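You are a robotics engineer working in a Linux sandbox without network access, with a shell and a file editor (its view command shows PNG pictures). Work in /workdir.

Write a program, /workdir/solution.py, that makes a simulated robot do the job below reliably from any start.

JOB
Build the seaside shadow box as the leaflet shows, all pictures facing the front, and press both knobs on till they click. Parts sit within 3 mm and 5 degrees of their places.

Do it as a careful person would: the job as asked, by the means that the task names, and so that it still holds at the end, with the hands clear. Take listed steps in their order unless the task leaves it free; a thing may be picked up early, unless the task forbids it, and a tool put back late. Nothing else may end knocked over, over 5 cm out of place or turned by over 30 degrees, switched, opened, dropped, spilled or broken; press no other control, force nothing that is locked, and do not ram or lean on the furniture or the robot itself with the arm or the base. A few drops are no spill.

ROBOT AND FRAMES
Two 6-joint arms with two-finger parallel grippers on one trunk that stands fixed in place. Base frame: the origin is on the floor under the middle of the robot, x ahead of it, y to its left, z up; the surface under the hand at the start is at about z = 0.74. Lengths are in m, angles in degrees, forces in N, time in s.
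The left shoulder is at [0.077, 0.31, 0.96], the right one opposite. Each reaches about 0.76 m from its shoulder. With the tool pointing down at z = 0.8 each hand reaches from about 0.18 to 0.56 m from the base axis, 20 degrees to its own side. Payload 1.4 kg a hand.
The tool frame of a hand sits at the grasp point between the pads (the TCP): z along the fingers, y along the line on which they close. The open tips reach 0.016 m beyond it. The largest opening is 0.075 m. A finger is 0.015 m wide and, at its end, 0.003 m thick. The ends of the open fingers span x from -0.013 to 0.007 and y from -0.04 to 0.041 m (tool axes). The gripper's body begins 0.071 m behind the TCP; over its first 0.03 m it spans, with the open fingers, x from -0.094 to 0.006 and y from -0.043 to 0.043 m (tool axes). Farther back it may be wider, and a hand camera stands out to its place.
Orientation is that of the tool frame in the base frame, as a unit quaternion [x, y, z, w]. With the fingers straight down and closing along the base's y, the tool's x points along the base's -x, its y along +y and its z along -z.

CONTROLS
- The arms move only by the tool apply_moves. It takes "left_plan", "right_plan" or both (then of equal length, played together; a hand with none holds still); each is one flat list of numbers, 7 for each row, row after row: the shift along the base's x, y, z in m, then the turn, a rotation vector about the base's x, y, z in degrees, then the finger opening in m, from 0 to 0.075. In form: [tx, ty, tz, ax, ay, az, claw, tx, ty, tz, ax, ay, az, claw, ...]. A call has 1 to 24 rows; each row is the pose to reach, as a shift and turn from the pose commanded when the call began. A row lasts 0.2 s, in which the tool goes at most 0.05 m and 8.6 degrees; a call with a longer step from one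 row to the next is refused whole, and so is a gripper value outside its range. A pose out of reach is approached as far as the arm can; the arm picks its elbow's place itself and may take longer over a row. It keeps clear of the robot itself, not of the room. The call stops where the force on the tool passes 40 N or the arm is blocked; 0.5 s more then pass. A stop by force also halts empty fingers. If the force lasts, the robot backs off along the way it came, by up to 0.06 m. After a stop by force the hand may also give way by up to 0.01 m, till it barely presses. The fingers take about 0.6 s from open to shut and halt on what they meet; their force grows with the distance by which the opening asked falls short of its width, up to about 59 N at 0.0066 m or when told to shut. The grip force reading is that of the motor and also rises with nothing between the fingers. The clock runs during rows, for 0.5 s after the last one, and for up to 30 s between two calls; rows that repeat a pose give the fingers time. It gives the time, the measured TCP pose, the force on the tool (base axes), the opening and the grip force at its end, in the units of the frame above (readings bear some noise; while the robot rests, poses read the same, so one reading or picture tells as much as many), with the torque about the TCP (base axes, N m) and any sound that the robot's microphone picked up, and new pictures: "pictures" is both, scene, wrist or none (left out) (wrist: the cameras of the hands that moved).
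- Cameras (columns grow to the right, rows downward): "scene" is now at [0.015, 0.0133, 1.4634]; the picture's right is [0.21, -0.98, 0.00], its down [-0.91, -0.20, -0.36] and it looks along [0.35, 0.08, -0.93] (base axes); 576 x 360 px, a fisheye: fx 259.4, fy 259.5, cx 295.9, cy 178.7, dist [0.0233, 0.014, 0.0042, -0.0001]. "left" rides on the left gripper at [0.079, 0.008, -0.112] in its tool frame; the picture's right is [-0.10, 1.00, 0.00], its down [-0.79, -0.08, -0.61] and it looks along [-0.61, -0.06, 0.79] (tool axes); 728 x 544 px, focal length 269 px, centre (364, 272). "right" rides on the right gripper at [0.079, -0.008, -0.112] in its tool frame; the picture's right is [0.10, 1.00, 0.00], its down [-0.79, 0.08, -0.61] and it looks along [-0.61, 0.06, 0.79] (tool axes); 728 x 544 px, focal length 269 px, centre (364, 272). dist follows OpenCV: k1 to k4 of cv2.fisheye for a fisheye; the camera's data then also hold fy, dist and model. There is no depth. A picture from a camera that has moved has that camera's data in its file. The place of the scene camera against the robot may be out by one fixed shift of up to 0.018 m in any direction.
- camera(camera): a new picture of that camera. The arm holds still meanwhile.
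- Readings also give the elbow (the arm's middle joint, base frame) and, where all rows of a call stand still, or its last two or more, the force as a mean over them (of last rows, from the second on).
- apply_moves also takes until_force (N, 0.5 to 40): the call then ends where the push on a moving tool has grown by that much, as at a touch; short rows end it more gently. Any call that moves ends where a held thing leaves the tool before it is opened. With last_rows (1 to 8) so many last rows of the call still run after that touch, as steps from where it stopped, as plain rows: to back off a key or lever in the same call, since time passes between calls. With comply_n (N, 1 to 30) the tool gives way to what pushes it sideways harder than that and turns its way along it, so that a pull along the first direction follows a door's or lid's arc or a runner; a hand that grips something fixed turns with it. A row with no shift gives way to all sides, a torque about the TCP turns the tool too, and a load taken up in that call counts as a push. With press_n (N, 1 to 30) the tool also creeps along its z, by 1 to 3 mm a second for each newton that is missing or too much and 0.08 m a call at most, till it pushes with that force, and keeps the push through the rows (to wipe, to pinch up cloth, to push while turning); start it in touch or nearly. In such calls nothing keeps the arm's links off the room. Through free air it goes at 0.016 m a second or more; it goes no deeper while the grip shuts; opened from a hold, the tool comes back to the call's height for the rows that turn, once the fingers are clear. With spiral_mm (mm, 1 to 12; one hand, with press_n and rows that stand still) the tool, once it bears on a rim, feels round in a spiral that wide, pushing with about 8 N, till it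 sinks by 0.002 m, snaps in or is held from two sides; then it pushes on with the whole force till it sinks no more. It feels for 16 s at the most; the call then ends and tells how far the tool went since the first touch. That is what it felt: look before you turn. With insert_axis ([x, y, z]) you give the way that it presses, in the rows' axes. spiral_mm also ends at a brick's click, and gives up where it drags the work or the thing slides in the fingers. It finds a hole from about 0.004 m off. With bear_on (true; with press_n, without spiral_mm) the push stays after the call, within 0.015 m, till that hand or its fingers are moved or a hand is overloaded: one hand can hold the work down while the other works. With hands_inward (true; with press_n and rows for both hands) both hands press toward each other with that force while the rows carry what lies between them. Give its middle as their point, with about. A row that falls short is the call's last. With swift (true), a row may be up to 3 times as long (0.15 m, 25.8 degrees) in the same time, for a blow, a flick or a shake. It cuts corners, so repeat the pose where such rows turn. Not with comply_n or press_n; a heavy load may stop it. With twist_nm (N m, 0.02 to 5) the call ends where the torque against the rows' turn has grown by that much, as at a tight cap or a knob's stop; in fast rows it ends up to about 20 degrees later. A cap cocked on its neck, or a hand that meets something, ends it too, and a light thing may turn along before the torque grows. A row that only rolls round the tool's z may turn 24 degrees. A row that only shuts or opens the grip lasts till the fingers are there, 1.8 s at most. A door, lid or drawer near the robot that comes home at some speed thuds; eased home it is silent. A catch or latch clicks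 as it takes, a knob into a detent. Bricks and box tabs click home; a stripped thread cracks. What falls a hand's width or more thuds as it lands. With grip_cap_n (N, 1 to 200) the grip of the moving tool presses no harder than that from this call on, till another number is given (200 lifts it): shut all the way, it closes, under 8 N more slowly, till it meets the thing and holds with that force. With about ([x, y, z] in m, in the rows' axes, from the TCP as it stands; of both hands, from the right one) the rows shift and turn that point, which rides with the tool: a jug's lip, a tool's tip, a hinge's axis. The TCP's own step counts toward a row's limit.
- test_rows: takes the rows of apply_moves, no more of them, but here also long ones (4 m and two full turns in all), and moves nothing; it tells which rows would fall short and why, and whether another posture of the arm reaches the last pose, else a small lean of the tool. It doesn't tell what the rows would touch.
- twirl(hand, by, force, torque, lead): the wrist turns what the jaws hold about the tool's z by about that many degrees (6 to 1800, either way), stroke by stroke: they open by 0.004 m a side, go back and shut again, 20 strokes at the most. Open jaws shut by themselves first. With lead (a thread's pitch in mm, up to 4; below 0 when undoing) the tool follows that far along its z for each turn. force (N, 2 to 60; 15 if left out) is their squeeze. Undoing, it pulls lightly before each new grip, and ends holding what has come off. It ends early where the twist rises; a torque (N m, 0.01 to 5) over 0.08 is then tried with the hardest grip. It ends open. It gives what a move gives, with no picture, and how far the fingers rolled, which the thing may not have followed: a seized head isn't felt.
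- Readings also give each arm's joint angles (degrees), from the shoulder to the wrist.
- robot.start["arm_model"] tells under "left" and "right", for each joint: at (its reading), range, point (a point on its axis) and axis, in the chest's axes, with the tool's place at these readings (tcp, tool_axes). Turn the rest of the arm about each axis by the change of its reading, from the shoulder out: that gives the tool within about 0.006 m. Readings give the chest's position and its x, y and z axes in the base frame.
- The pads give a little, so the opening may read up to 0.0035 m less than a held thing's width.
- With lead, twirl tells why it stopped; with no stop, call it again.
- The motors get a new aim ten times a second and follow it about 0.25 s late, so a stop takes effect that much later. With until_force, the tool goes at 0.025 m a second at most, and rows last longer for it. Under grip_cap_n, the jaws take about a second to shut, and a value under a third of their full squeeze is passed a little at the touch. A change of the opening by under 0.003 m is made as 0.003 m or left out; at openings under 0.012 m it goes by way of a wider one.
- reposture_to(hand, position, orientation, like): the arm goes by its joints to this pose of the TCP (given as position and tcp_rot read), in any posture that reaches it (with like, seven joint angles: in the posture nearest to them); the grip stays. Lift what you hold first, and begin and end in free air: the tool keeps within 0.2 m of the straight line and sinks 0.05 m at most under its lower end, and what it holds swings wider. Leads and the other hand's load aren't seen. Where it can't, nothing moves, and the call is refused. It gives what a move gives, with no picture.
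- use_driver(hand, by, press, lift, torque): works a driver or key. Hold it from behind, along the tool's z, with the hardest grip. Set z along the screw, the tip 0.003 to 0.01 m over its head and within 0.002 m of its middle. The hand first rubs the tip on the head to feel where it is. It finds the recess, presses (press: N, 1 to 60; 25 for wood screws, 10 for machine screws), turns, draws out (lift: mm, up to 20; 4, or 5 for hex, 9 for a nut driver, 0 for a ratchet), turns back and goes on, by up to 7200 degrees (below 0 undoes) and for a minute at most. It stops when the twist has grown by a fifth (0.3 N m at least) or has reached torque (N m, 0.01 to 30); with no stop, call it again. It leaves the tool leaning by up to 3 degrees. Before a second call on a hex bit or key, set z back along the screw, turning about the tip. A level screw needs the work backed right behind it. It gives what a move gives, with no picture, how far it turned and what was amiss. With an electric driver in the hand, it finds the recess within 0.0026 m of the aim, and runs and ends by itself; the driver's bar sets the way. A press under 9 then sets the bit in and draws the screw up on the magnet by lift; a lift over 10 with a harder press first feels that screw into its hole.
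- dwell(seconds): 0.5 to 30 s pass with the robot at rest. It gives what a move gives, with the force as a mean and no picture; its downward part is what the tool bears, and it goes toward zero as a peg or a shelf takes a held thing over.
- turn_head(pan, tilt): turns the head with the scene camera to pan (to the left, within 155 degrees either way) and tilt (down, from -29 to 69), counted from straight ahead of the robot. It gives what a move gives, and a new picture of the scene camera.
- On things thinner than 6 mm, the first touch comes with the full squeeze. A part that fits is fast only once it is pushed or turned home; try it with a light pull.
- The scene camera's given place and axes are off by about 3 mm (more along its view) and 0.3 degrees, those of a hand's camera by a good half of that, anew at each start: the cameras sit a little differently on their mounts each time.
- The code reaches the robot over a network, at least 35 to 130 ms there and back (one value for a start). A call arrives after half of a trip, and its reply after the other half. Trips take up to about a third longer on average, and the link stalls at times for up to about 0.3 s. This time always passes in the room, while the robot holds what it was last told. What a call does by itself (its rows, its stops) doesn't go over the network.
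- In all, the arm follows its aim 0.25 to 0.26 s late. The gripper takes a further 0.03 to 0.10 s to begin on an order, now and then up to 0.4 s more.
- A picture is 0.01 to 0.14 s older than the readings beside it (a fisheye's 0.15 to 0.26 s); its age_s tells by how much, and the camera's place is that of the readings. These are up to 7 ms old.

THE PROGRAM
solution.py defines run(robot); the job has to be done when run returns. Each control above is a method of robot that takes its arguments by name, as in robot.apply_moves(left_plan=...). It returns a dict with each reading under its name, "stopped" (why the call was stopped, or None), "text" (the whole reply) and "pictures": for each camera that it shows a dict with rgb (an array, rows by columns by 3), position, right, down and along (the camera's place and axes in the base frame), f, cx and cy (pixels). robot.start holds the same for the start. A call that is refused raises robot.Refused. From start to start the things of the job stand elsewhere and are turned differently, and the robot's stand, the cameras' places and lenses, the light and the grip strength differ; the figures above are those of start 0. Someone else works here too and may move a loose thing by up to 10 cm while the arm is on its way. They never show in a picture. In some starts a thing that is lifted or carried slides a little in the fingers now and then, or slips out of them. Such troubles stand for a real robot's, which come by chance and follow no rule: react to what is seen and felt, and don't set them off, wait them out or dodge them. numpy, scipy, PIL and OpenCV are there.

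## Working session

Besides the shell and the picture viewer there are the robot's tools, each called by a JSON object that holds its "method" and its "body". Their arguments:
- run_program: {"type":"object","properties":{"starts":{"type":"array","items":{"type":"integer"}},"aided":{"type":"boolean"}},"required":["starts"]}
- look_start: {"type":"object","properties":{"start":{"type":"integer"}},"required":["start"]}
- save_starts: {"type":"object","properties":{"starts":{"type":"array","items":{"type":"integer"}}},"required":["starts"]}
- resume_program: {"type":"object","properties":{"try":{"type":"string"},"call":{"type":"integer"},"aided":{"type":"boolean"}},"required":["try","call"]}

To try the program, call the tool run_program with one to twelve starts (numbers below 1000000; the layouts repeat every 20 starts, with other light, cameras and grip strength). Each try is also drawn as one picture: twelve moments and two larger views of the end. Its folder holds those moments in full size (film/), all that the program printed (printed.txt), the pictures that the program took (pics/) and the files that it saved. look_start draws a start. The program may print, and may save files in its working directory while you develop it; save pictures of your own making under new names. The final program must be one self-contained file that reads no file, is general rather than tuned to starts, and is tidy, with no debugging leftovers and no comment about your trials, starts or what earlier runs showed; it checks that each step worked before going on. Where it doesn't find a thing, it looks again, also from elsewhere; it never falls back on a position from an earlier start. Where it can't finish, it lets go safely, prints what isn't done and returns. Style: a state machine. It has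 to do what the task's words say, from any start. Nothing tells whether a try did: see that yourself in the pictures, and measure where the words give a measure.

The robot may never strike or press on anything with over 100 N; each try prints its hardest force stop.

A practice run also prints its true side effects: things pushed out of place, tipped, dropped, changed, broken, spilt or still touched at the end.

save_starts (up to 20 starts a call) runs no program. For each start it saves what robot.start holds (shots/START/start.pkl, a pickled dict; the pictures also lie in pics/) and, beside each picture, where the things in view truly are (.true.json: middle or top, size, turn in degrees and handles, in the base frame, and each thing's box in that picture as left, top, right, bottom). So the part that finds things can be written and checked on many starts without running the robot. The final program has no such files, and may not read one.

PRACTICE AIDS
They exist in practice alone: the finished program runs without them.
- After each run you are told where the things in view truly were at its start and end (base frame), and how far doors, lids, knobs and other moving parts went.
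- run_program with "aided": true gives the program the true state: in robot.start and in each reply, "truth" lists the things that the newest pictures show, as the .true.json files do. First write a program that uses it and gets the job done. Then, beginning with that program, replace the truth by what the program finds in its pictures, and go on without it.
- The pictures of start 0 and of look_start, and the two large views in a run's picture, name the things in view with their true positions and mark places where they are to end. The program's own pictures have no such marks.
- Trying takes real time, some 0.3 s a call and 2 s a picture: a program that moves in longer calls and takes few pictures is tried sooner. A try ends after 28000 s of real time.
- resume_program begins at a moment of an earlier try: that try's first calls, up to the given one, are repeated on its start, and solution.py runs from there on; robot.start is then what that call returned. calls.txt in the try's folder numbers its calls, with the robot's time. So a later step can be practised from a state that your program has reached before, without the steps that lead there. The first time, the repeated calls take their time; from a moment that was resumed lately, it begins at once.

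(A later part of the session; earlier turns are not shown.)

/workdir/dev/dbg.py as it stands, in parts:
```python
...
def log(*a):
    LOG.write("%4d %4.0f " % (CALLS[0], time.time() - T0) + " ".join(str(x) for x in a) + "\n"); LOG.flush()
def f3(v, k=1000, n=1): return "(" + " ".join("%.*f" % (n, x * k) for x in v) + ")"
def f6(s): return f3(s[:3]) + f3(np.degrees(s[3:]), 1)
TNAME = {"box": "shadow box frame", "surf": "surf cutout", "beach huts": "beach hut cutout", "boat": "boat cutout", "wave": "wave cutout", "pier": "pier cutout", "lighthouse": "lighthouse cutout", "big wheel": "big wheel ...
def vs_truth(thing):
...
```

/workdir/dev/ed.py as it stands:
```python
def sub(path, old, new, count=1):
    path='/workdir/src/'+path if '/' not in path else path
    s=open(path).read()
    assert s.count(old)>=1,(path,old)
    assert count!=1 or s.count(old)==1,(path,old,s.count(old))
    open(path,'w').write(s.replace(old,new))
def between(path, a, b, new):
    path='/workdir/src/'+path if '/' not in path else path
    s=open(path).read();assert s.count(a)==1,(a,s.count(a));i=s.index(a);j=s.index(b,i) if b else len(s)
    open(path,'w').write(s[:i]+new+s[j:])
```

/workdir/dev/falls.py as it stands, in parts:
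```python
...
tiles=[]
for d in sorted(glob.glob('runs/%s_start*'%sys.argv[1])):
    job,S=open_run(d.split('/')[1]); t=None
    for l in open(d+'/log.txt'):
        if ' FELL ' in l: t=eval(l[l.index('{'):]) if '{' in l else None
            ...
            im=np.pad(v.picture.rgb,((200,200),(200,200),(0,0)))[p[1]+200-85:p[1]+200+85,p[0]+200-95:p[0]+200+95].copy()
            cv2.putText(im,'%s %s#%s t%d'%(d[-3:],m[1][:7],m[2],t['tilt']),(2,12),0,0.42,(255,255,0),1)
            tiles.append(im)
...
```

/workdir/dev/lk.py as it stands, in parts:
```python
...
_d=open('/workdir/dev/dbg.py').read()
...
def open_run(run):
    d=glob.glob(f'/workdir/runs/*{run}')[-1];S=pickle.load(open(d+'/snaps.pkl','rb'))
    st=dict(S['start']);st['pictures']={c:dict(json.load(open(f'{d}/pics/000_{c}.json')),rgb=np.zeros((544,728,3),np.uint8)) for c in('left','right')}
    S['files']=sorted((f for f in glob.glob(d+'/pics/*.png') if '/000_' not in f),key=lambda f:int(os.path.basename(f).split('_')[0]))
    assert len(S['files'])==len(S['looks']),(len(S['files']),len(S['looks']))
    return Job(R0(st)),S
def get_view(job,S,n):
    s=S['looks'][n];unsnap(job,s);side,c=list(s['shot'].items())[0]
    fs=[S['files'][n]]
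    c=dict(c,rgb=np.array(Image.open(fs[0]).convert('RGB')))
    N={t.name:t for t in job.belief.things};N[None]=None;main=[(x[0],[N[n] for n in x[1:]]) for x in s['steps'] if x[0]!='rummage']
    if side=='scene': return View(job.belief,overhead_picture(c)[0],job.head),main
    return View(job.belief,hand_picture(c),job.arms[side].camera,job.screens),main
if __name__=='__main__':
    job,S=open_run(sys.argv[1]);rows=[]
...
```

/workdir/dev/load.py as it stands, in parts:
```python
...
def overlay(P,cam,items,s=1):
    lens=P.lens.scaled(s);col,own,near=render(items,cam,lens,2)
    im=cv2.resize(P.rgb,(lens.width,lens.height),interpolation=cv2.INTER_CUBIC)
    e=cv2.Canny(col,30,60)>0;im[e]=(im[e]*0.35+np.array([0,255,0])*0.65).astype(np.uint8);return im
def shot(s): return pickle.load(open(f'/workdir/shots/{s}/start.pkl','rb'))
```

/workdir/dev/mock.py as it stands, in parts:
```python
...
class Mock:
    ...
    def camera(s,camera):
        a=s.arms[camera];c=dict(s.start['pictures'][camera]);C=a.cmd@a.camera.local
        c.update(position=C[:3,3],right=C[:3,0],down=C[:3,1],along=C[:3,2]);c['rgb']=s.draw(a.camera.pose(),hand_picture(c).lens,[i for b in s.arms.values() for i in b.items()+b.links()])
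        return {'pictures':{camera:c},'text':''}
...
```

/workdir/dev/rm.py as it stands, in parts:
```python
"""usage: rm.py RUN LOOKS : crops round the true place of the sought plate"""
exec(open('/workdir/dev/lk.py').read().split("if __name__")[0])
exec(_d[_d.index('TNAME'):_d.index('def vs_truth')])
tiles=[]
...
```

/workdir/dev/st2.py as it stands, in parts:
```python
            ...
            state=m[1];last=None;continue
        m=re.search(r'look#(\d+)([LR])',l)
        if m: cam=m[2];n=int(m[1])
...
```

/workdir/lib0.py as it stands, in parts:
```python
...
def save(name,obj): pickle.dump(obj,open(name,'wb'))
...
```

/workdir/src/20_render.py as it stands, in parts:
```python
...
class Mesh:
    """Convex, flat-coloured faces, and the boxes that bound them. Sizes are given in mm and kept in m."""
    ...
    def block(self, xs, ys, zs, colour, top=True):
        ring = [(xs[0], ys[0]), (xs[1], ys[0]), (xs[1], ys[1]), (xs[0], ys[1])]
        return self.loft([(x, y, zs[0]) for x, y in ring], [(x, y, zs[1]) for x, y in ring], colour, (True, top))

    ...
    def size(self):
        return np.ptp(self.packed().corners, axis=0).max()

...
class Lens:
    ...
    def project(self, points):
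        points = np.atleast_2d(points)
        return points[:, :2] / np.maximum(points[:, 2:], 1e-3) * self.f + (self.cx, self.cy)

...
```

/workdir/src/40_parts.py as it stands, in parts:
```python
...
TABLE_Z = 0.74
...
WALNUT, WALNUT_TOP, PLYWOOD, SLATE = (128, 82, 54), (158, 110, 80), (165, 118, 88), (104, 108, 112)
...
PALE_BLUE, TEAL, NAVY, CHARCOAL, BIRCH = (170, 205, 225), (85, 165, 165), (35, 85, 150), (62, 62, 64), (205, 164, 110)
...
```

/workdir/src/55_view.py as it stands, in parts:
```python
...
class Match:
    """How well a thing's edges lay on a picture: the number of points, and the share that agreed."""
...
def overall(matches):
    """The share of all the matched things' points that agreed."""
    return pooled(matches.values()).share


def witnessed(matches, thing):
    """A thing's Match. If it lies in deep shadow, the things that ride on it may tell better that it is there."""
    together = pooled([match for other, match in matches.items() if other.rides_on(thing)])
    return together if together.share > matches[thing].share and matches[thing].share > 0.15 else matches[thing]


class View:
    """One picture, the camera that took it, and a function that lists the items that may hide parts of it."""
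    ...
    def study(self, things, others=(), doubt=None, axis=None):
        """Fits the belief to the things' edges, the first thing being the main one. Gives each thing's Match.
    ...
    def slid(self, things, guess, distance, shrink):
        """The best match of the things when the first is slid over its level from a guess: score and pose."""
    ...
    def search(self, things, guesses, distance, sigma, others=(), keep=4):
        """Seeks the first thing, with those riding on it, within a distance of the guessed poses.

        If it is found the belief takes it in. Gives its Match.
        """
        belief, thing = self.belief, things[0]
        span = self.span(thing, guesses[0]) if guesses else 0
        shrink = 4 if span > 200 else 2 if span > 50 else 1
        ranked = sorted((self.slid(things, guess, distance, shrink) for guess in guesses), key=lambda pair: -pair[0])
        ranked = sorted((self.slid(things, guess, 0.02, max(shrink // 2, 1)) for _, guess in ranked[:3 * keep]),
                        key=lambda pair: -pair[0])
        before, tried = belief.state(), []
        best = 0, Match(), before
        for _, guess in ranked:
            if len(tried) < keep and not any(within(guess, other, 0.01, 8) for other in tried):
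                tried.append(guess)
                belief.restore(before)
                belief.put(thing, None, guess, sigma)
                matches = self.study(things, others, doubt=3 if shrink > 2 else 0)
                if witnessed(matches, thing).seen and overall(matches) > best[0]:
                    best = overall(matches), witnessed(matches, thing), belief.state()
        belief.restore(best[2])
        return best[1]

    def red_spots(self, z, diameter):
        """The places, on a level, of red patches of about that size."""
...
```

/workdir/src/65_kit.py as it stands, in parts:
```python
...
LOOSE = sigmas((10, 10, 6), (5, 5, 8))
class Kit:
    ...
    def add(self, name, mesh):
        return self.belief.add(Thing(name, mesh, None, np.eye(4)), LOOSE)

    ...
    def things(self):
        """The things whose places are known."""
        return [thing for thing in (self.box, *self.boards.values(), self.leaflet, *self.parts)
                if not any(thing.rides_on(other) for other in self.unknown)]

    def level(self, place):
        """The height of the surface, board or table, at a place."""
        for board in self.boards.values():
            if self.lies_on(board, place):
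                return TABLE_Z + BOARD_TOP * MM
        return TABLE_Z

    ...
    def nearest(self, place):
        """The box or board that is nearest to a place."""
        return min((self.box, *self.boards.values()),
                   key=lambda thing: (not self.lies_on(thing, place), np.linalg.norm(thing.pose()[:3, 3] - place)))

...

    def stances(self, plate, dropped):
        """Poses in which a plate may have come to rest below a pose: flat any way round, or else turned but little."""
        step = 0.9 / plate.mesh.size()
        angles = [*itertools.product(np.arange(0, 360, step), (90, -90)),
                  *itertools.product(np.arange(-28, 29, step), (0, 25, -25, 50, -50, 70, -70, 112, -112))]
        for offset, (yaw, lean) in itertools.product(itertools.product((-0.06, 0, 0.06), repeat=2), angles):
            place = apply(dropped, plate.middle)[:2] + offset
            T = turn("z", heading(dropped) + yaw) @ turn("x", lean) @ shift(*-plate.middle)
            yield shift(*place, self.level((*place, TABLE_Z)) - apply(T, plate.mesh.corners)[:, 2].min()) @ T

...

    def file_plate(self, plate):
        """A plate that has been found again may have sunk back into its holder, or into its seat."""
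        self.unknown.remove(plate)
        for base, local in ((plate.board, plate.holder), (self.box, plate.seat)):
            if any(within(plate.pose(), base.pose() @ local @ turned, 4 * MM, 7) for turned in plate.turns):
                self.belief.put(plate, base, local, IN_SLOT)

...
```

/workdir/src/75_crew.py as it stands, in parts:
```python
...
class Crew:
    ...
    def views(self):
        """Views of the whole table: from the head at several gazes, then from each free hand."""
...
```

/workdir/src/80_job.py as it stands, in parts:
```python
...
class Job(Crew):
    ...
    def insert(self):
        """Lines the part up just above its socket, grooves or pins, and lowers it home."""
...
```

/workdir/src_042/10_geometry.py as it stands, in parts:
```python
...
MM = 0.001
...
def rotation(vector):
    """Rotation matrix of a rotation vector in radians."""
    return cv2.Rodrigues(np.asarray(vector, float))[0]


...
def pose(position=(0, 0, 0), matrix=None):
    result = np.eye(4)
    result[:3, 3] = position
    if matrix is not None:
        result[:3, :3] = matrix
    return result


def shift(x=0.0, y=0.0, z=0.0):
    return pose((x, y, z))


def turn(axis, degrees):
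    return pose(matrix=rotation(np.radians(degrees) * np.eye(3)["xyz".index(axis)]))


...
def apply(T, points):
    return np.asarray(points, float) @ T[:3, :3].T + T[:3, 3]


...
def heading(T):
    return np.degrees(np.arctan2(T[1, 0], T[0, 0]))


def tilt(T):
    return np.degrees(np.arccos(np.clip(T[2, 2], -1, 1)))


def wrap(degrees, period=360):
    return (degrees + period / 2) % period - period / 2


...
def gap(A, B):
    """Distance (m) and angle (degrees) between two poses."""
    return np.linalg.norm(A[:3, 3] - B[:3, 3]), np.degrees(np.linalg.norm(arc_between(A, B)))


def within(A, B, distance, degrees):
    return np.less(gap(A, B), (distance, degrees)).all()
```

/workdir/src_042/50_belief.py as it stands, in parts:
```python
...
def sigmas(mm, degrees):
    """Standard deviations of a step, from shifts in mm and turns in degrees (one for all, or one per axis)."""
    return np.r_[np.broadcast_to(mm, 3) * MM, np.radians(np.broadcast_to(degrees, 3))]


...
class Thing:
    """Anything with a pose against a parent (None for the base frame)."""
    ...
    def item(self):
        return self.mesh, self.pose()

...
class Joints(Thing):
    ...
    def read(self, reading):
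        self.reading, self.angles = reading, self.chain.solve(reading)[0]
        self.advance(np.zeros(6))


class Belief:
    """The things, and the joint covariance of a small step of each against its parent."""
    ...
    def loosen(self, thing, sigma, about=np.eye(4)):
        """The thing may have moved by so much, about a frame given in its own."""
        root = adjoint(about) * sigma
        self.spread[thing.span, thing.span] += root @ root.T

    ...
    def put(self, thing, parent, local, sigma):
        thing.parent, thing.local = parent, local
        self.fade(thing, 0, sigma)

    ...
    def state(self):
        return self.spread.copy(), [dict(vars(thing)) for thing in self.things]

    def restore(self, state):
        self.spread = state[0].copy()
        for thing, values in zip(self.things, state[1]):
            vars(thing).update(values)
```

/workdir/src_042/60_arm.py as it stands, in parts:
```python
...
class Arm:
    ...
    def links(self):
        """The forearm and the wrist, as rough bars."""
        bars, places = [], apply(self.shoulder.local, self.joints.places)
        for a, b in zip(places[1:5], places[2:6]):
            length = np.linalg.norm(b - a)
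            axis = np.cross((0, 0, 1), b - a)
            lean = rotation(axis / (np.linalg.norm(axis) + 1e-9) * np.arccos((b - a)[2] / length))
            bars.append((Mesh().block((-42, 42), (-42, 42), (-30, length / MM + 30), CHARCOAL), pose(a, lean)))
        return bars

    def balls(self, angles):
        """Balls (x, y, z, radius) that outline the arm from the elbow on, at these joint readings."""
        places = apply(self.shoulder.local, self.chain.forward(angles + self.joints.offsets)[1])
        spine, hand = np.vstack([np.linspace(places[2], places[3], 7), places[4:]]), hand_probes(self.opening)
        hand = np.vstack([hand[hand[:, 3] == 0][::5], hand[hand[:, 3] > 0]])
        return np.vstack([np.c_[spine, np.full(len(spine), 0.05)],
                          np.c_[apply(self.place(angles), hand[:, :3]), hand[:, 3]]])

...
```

View /workdir/v/a.png

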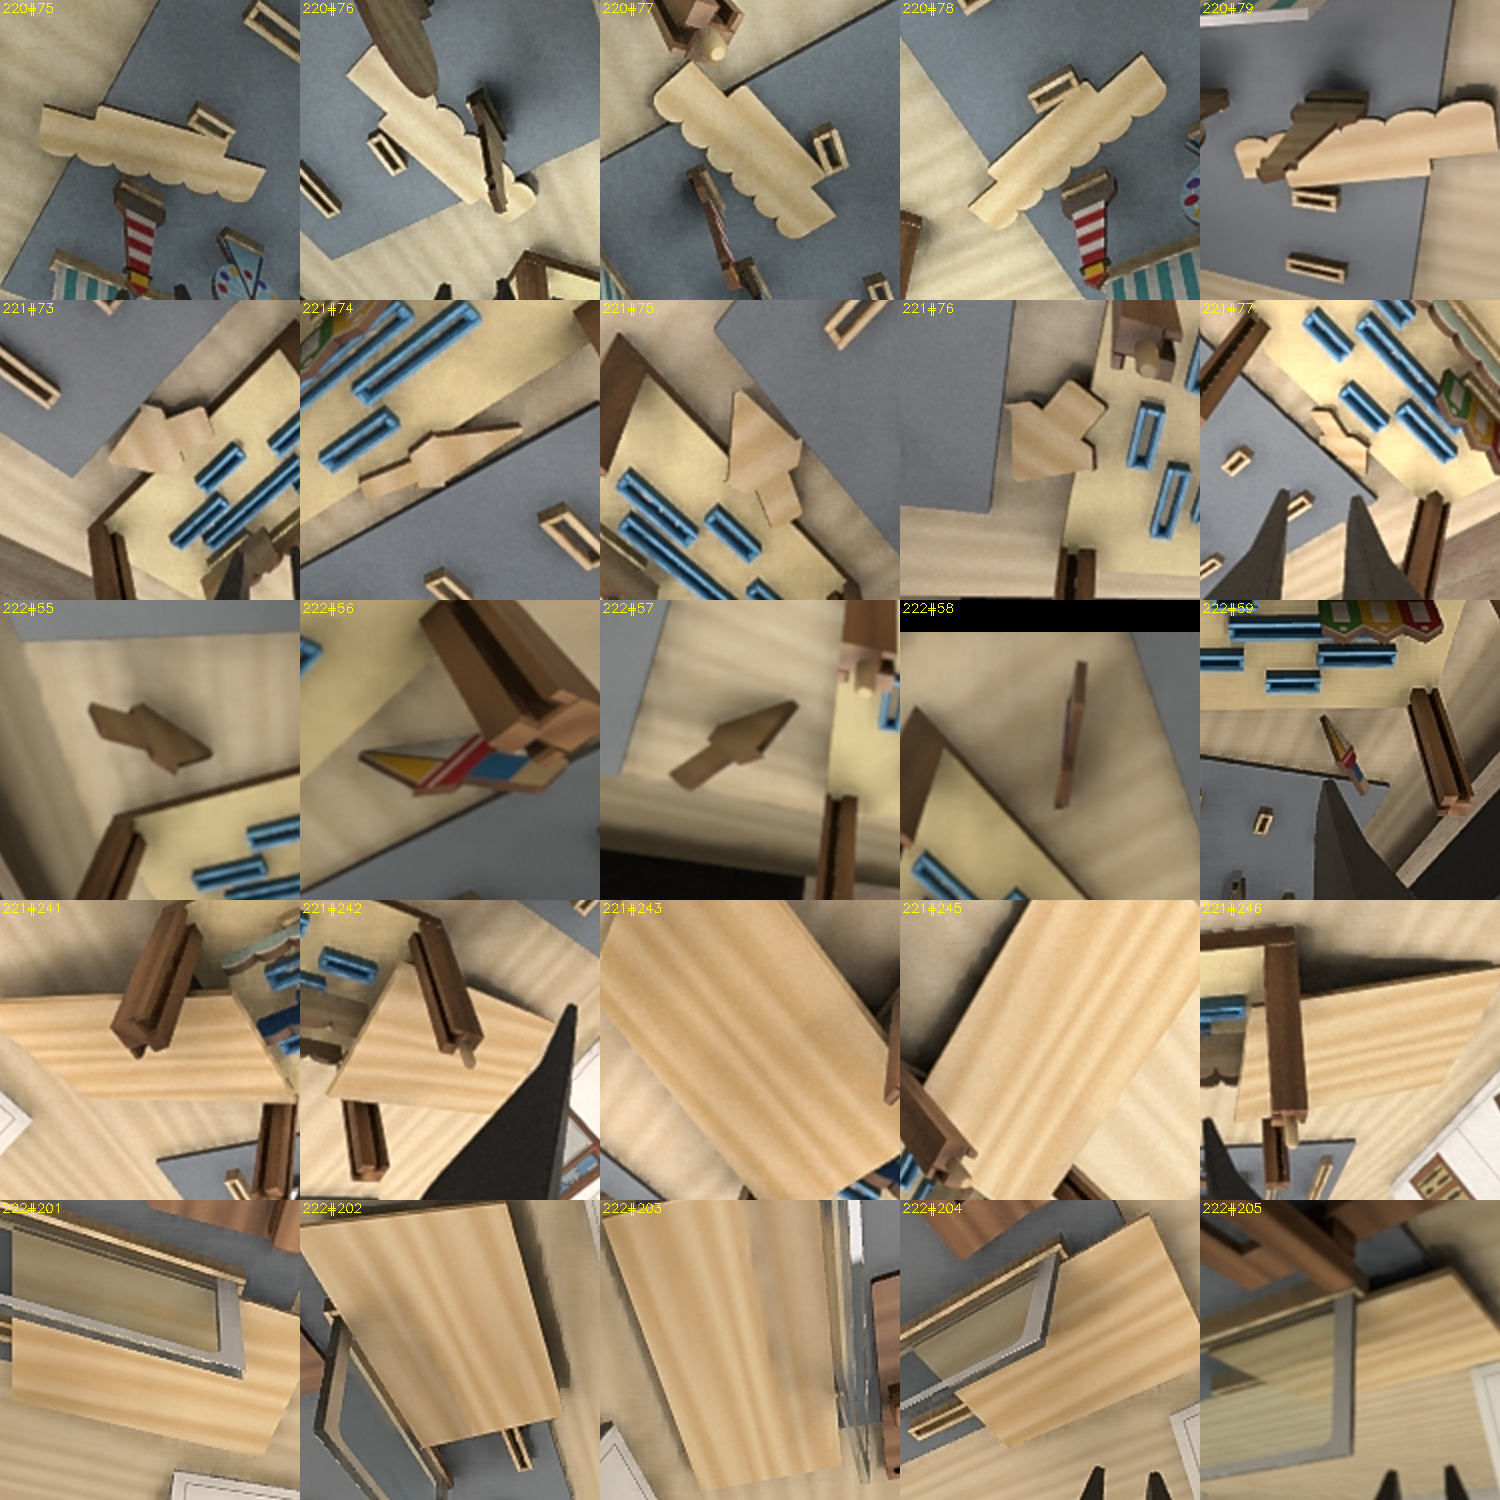

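```bash
cd /workdir && cat src/10_geometry.py | sed -n 1,93p; grep -n "def size" -A4 src/20_render.py; grep -n "def render" -A32 src/20_render.py
```

```text
# ---------------------------------------------------------------------------
# Poses (4 x 4 matrices; lengths in m, angles in degrees unless said otherwise)
# ---------------------------------------------------------------------------
MM = 0.001
by_first = operator.itemgetter(0)


def rotation(vector):
    """Rotation matrix of a rotation vector in radians."""
    return cv2.Rodrigues(np.asarray(vector, float))[0]


def rotation_vector(matrix):
    """Rotation vector, in radians, of a rotation matrix."""
    return Rotation.from_matrix(matrix[:3, :3]).as_rotvec()


def pose(position=(0, 0, 0), matrix=None):
    result = np.eye(4)
    result[:3, 3] = position
    if matrix is not None:
        result[:3, :3] = matrix
    return result


def shift(x=0.0, y=0.0, z=0.0):
    return pose((x, y, z))


def turn(axis, degrees):
    return pose(matrix=rotation(np.radians(degrees) * np.eye(3)["xyz".index(axis)]))


def inverse(T):
    return pose(-T[:3, :3].T @ T[:3, 3], T[:3, :3].T)


def apply(T, points):
    return np.asarray(points, float) @ T[:3, :3].T + T[:3, 3]


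def nudge(step):
    """The pose of a small step: three shifts, then a rotation vector in radians."""
    return pose(step[:3], rotation(step[3:]))


def step_of(T):
    return np.r_[T[:3, 3], rotation_vector(T)]


def cross_matrix(v):
    return np.array([[0, -v[2], v[1]], [v[2], 0, -v[0]], [-v[1], v[0], 0.0]])


def adjoint(T):
    """Carries a small step from the frame T into the frame that T is given in."""
    result = np.zeros((6, 6))
    result[:3, :3] = result[3:, 3:] = T[:3, :3]
    result[:3, 3:] = cross_matrix(T[:3, 3]) @ T[:3, :3]
    return result


def heading(T):
    return np.degrees(np.arctan2(T[1, 0], T[0, 0]))


def tilt(T):
    return np.degrees(np.arccos(np.clip(T[2, 2], -1, 1)))


def wrap(degrees, period=360):
    return (degrees + period / 2) % period - period / 2


def arc_between(A, B):
    """The rotation vector, in radians, that turns the pose A into B."""
    return rotation_vector(B[:3, :3] @ A[:3, :3].T)


def blend(A, B, share):
    """The pose that share of the way from A to B."""
    return pose(A[:3, 3] + share * (B[:3, 3] - A[:3, 3]), rotation(share * arc_between(A, B)) @ A[:3, :3])


def gap(A, B):
    """Distance (m) and angle (degrees) between two poses."""
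    return np.linalg.norm(A[:3, 3] - B[:3, 3]), np.degrees(np.linalg.norm(arc_between(A, B)))


def within(A, B, distance, degrees):
    return np.less(gap(A, B), (distance, degrees)).all()


67:    def size(self):
68-        return np.ptp(self.packed().corners, axis=0).max()
69-
70-    def packed(self):
71-        if getattr(self, "count", None) != len(self.faces):
116:def render(items, camera, lens, fine=2, ground=None):
117-    """Draws (mesh, pose) items from a camera pose, fine times oversampled.
118-
119-    Gives the colour picture, and for each of its pixels the nearest item within it
120-    (-1 for the table) and that item's inverse depth.
121-    """
122-    big = lens.scaled(fine)
123-    nearness = np.zeros((big.height, big.width), np.float32)
124-    index = np.zeros(nearness.shape, np.int32)
125-    xs = ((np.arange(big.width) - big.cx) / big.f).astype(np.float32)
126-    ys = ((np.arange(big.height) - big.cy) / big.f).astype(np.float32)
127-    palette, owners = [np.array([ground or TABLE_COLOUR], float)], [-1]
128-    to_camera = inverse(camera)
129-    for number, (mesh, T) in enumerate(items):
130-        normals, colours, shades = mesh.packed().table
131-        upward = np.clip(normals @ T[2, :3], 0, 1)
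132-        palette.append(colours * np.where(np.isnan(shades), 0.66 + 0.34 * upward, shades)[:, None])
133-        local = to_camera @ T
134-        points = apply(local, mesh.corners)
135-        normals = normals @ local[:3, :3].T
136-        firsts = mesh.starts[:-1]
137-        offsets = (normals * points[firsts]).sum(1)
138-        pixels = big.project(points)
139-        low, high = np.minimum.reduceat(pixels, firsts), np.maximum.reduceat(pixels, firsts)
140-        closest = np.minimum.reduceat(points[:, 2], firsts)
141-        inside = (high >= 0).all(1) & (low < (big.width, big.height)).all(1)
142-        ahead = np.maximum.reduceat(points[:, 2], firsts) > 0.012
143-        for k in np.flatnonzero((offsets < -1e-6) & ahead & (inside | (closest < 0.012))):
144-            span = slice(mesh.starts[k], mesh.starts[k + 1])
145-            outline = pixels[span] if closest[k] >= 0.012 else big.project(clip_near(points[span]))
146-            x0, y0 = np.maximum(np.ceil(outline.min(0)), 0).astype(int)
147-            x1, y1 = np.minimum(np.floor(outline.max(0)) + 1, (big.width, big.height)).astype(int)
148-            if x1 <= x0 or y1 <= y0:
```

```bash
cd /workdir && cp -r src src_044 && python3 - <<'EOF'
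exec(open('/workdir/dev/ed.py').read())
sub('10_geometry.py','''def inverse(T):''','''def pointing(a, b):
    """A pose at the point a whose z points at b."""
    way = (b - a) / np.linalg.norm(b - a)
    axis = np.cross((0, 0, 1), way)
    return pose(a, rotation(axis / (np.linalg.norm(axis) + 1e-9) * np.arccos(way[2])))


def inverse(T):''')
between('60_arm.py','''        bars, places = [], apply(self.shoulder.local, self.joints.places)''','''    def balls(''','''        places = apply(self.shoulder.local, self.joints.places)
        return [(Mesh().block((-42, 42), (-42, 42), (-30, np.linalg.norm(b - a) / MM + 30), CHARCOAL), pointing(a, b))
                for a, b in zip(places[1:5], places[2:6])]

''')
between('65_kit.py','''    def stances(self''','''    def file_plate''','')
sub('65_kit.py','''    def file_plate(self, plate):
        """A plate that has been found again may have sunk back into its holder, or into its seat."""
        self.unknown.remove(plate)
''','''    def file_plate(self, plate, place):
        """A plate has been found again at a pose. It may have sunk back into its holder, or into its seat."""
        self.unknown.remove(plate)
        self.belief.put(plate, None, place, sigmas(1.5, 1.5))
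''')
open('/workdir/src/67_hunt.py','w').write('''# ---------------------------------------------------------------------------
# Finding a plate that has been dropped
# ---------------------------------------------------------------------------
class Hunt:
    """Fits a stand-in for the plate to pictures from several places, as one picture tells little of its distance."""

    def __init__(self, kit, plate):
        self.kit, self.plate, self.dropped, self.belief = kit, plate, plate.pose(), Belief()
        self.place = np.r_[apply(self.dropped, plate.middle)[:2], TABLE_Z]
        self.anchor, self.views, self.leads = kit.nearest(self.place), [], []
        self.double = self.belief.add(Thing(plate.name, plate.mesh, None, self.dropped), LOOSE)

    def stances(self, rings):
        """Poses in which the plate may have come to rest: flat any way round, or else near by and turned but little."""
        plate, step = self.plate, 0.9 / self.plate.mesh.size()
        lying = list(itertools.product(np.arange(0, 360, step), (90, -90)))
        leaning = list(itertools.product(np.arange(-28, 29, step), (0, 25, -25, 50, -50, 70, -70, 112, -112)))
        for cell in itertools.product(range(-rings, rings + 1), repeat=2):
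            place = self.place + np.r_[cell, 0] * 0.06
            for yaw, lean in lying + leaning * int(np.abs(cell).max() < 2):
                T = turn("z", heading(self.dropped) + yaw) @ turn("x", lean) @ shift(*-plate.middle)
                yield shift(*place[:2], self.kit.level(place) - apply(T, plate.mesh.corners)[:, 2].min()) @ T

    def scored(self, view, guess, distance, shrink):
        view.ground = SLATE if self.kit.level(apply(guess, self.plate.middle)) > TABLE_Z else None
        return view.slid([self.double], guess, distance, shrink)

    def fitted(self, guess, views):
        """Fits the plate to some pictures from a guess. Gives its merit, its pose, and in how many it shows clearly."""
        double, others = self.double, self.kit.things()
        for _ in range(2):
            self.belief.put(double, None, guess, sigmas(8, 12))
            matches = []
            for view in views:
                matches.append(view.study([double], others, None if matches else 3)[double])
                ray = pointing(self.plate.middle, (inverse(double.pose()) @ view.camera.pose())[:3, 3])
                self.belief.loosen(double, sigmas((0.7, 0.7, 8), (5, 5, 1)), ray)
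            guess = double.pose()
        merits = [self.scored(view, guess, 0.002, 1)[0] * match.share * match.seen * np.sqrt(match.count)
                  for view, match in zip(views, matches)]
        shown = sum(match.clear and merit > 2.5 for match, merit in zip(matches, merits))
        return sum(merits) * (1 - gap(guess, self.dropped)[1] / 600), guess, shown

    def take(self, shot):
        """Takes in one more view. Gives the plate's pose once two pictures agree on it, else None."""
        plate, screens = self.plate, shot.screens()
        view = View(self.belief, shot.picture, Thing("camera", None, None, shot.camera.pose()), lambda: screens)
        view.explained = [thing.item() for thing in self.kit.things()]
        self.belief.add(view.camera, sigmas(0, 0))
        self.views.insert(0, view)
        guesses = self.stances(1 if len(self.views) < 4 else 3)
        for distance, shrink in ((0.04, 2), (0.008, 1)):
            ranked = sorted((self.scored(view, guess, distance, shrink) for guess in guesses), key=by_first)
            guesses = [guess for _, guess in ranked[::-1][:60]]
        known = [plate.board.pose() @ plate.holder, self.kit.box.pose() @ plate.seat]
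        singles = sorted((self.fitted(guess, [view]) for guess in distinct(known + guesses, 12)), key=by_first)
        fresh = distinct([guess for _, guess, _ in singles[::-1]], 3)
        if len(self.views) == 1:
            self.leads = [(guess, view) for guess in fresh]
            return None
        leads = self.leads[:3] + [(guess, view) for guess in fresh]
        found = [(*self.fitted(guess, [first] + [other for other in self.views if other is not first][:2]), first)
                 for guess, first in leads]
        found.sort(key=by_first, reverse=True)
        self.leads = [(guess, first) for _, guess, _, first in found]
        twin = found[0][1] @ shift(*plate.middle) @ turn("y", 180) @ shift(*-plate.middle)
        self.best = max(found[0][:3], self.fitted(twin, self.views[:3]), key=by_first)
        return self.best[1] if self.best[2] > 1 else None


''')
sub('10_geometry.py','''    return np.less(gap(A, B), (distance, degrees)).all()
''','''    return np.less(gap(A, B), (distance, degrees)).all()


def distinct(poses, most):
    """The first few of some poses, leaving out those that are much like an earlier one."""
    kept = []
    for T in poses:
        if len(kept) < most and not any(within(T, other, 0.01, 8) for other in kept):
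            kept.append(T)
    return kept
''')
between('55_view.py','''        before, tried = belief.state(), []''','''        belief.restore(best[2])
        return best[1]

    def red_spots''','''        before = belief.state()
        best = 0, Match(), before
        for guess in distinct([guess for _, guess in ranked], keep):
            belief.restore(before)
            belief.put(thing, None, guess, sigma)
            matches = self.study(things, others, doubt=3 if shrink > 2 else 0)
            if witnessed(matches, thing).seen and overall(matches) > best[0]:
                best = overall(matches), witnessed(matches, thing), belief.state()
''')
EOF
sed -i 's/self.belief.add(view.camera, sigmas(0, 0))/self.belief.add(view.camera, sigmas(0.01, 0.001))/' src/67_hunt.py
cat dev/load.py; cat > dev/fs.py <<'EOF'
"""usage: fs.py BATCH [start:part,..] : replays the hunts of a batch offline"""
exec(open('/workdir/dev/lk.py').read().split("if __name__")[0])
exec(_d[_d.index('TNAME'):_d.index('def vs_truth')])
import re, time, multiprocessing as mp
def cases(batch):
    out=[]
    for d in sorted(glob.glob('runs/%s_start*'%batch)):
        cur=None;seen=set()
        for l in open(d+'/log.txt'):
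            m=re.search(r' FELL (.*?) (\{.*|None)$',l)
            if m:
                cur=None
                if m[2]!='None' and m[1] not in seen: cur=[d.split('/')[1],m[1],[],eval(m[2])];out.append(cur);seen.add(m[1])
            m=re.search(r'look#(\d+)',l)
            if m: last=int(m[1])
            if '    rummage' in l and cur: cur[2].append(last)
    return [c for c in out if c[3]['centre'][2]>0.7]
def one(c):
    run,name,looks,t=c;job,S=open_run(run);h=None;t0=time.time()
    p=next(x for x in job.kit.parts if x.name==name);lines=[]
    for n in looks:
        v,main=get_view(job,S,n)
        for f,a in main: getattr(job,f)(v,*a)
        if h is None: h=Hunt(job.kit,p)
        r=h.take(v)
        if r is not None: break
    T=h.best[1] if hasattr(h,'best') else h.leads[0][0]
    b=next(x for x in S['looks'][n]['truth'] if x['name']=='shadow box frame') if any(x['name']=='shadow box frame' for x in S['looks'][n]['truth']) else None
    off=(job.kit.box.pose()[:3,3]-b['centre'])*(1,1,0) if b else 0
    e=apply(T,p.middle)-t['centre']-off
    line='%s %-16s views %d/%d %s merit %.1f shown %d err %s tilt %.0f/%d yaw %.0f %.0fs'%(run[-3:],name,len(h.views),len(looks),r is not None,*(h.best[::2] if hasattr(h,'best') else (0,0)),f3(e,1000,0),tilt(T),t['tilt'],wrap(heading(T)-t['yaw']),time.time()-t0)
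    px=v.picture.lens.project(apply(inverse(v.camera.pose()),t['centre']))[0].astype(int)
    o=overlay(v.picture,v.camera.pose(),[(p.mesh,T)],1)
    im=np.pad(o,((200,200),(200,200),(0,0)))[px[1]+200-85:px[1]+200+85,px[0]+200-95:px[0]+200+95].copy()
    cv2.putText(im,'%s %s#%s'%(run[-3:],name[:7],n),(2,12),0,0.42,(255,255,0),1)
    print(line,flush=True)
    return (run,name,n,T),im,r is not None and np.linalg.norm(e)<0.006
if __name__=='__main__':
    cs=cases(sys.argv[1]);cv2.setNumThreads(1)
    if len(sys.argv)>2: cs=[c for c in cs if any(x in '%s:%s'%(c[0][-3:],c[1]) for x in sys.argv[2].split(','))]
    with mp.Pool(os.cpu_count()) as P: R=P.map(one,cs,1)
    print(sum(r[2] for r in R),len(R));pickle.dump([r[0] for r in R if r[2]],open('/tmp/found.pkl','wb'))
    tiles=[r[1] for r in R];tiles+=[np.zeros_like(tiles[0])]*(-len(tiles)%8)
    Image.fromarray(np.vstack([np.hstack(tiles[i:i+8]) for i in range(0,len(tiles),8)])).save('v/a.png')
EOF
timeout 560 python3 dev/fs.py 044 220:wave,221:boat,221:surf,221:wave,222:sky,221:sky,220:light,222:light
```

```text
import sys,pickle,time,glob,os
sys.path.insert(0,'/workdir');sys.path.insert(0,'/workdir/dev')
for f in sorted(glob.glob('/workdir/src/*.py')): exec(compile(open(f).read(),f,'exec'))
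from mont import mont,zoom
from truth import truth
np.set_printoptions(precision=2,suppress=True,linewidth=200)
def overlay(P,cam,items,s=1):
    lens=P.lens.scaled(s);col,own,near=render(items,cam,lens,2)
    im=cv2.resize(P.rgb,(lens.width,lens.height),interpolation=cv2.INTER_CUBIC)
    e=cv2.Canny(col,30,60)>0;im[e]=(im[e]*0.35+np.array([0,255,0])*0.65).astype(np.uint8);return im
def shot(s): return pickle.load(open(f'/workdir/shots/{s}/start.pkl','rb'))
220 lighthouse       views 3/4 True merit 6.4 shown 2 err (-0 0 -2) tilt 71/72 yaw -2 22s
220 wave             views 2/6 True merit 12.9 shown 2 err (-0 0 -1) tilt 86/90 yaw 1 25s
221 boat             views 3/6 True merit 7.0 shown 2 err (5 1 -8) tilt 99/99 yaw 5 16s
221 surf             views 2/5 True merit 23.7 shown 2 err (-1 1 0) tilt 86/90 yaw 1 24s
221 wave             views 2/4 True merit 20.5 shown 2 err (1 1 -2) tilt 72/79 yaw 1 25s
222 lighthouse       views 2/4 True merit 11.7 shown 2 err (0 0 0) tilt 92/90 yaw 1 14s
221 sky              views 3/6 True merit 13.0 shown 2 err (0 2 -7) tilt 74/73 yaw 0 49s
222 sky              views 2/6 True merit 11.0 shown 2 err (-0 1 -2) tilt 90/90 yaw 0 27s
6 8
```

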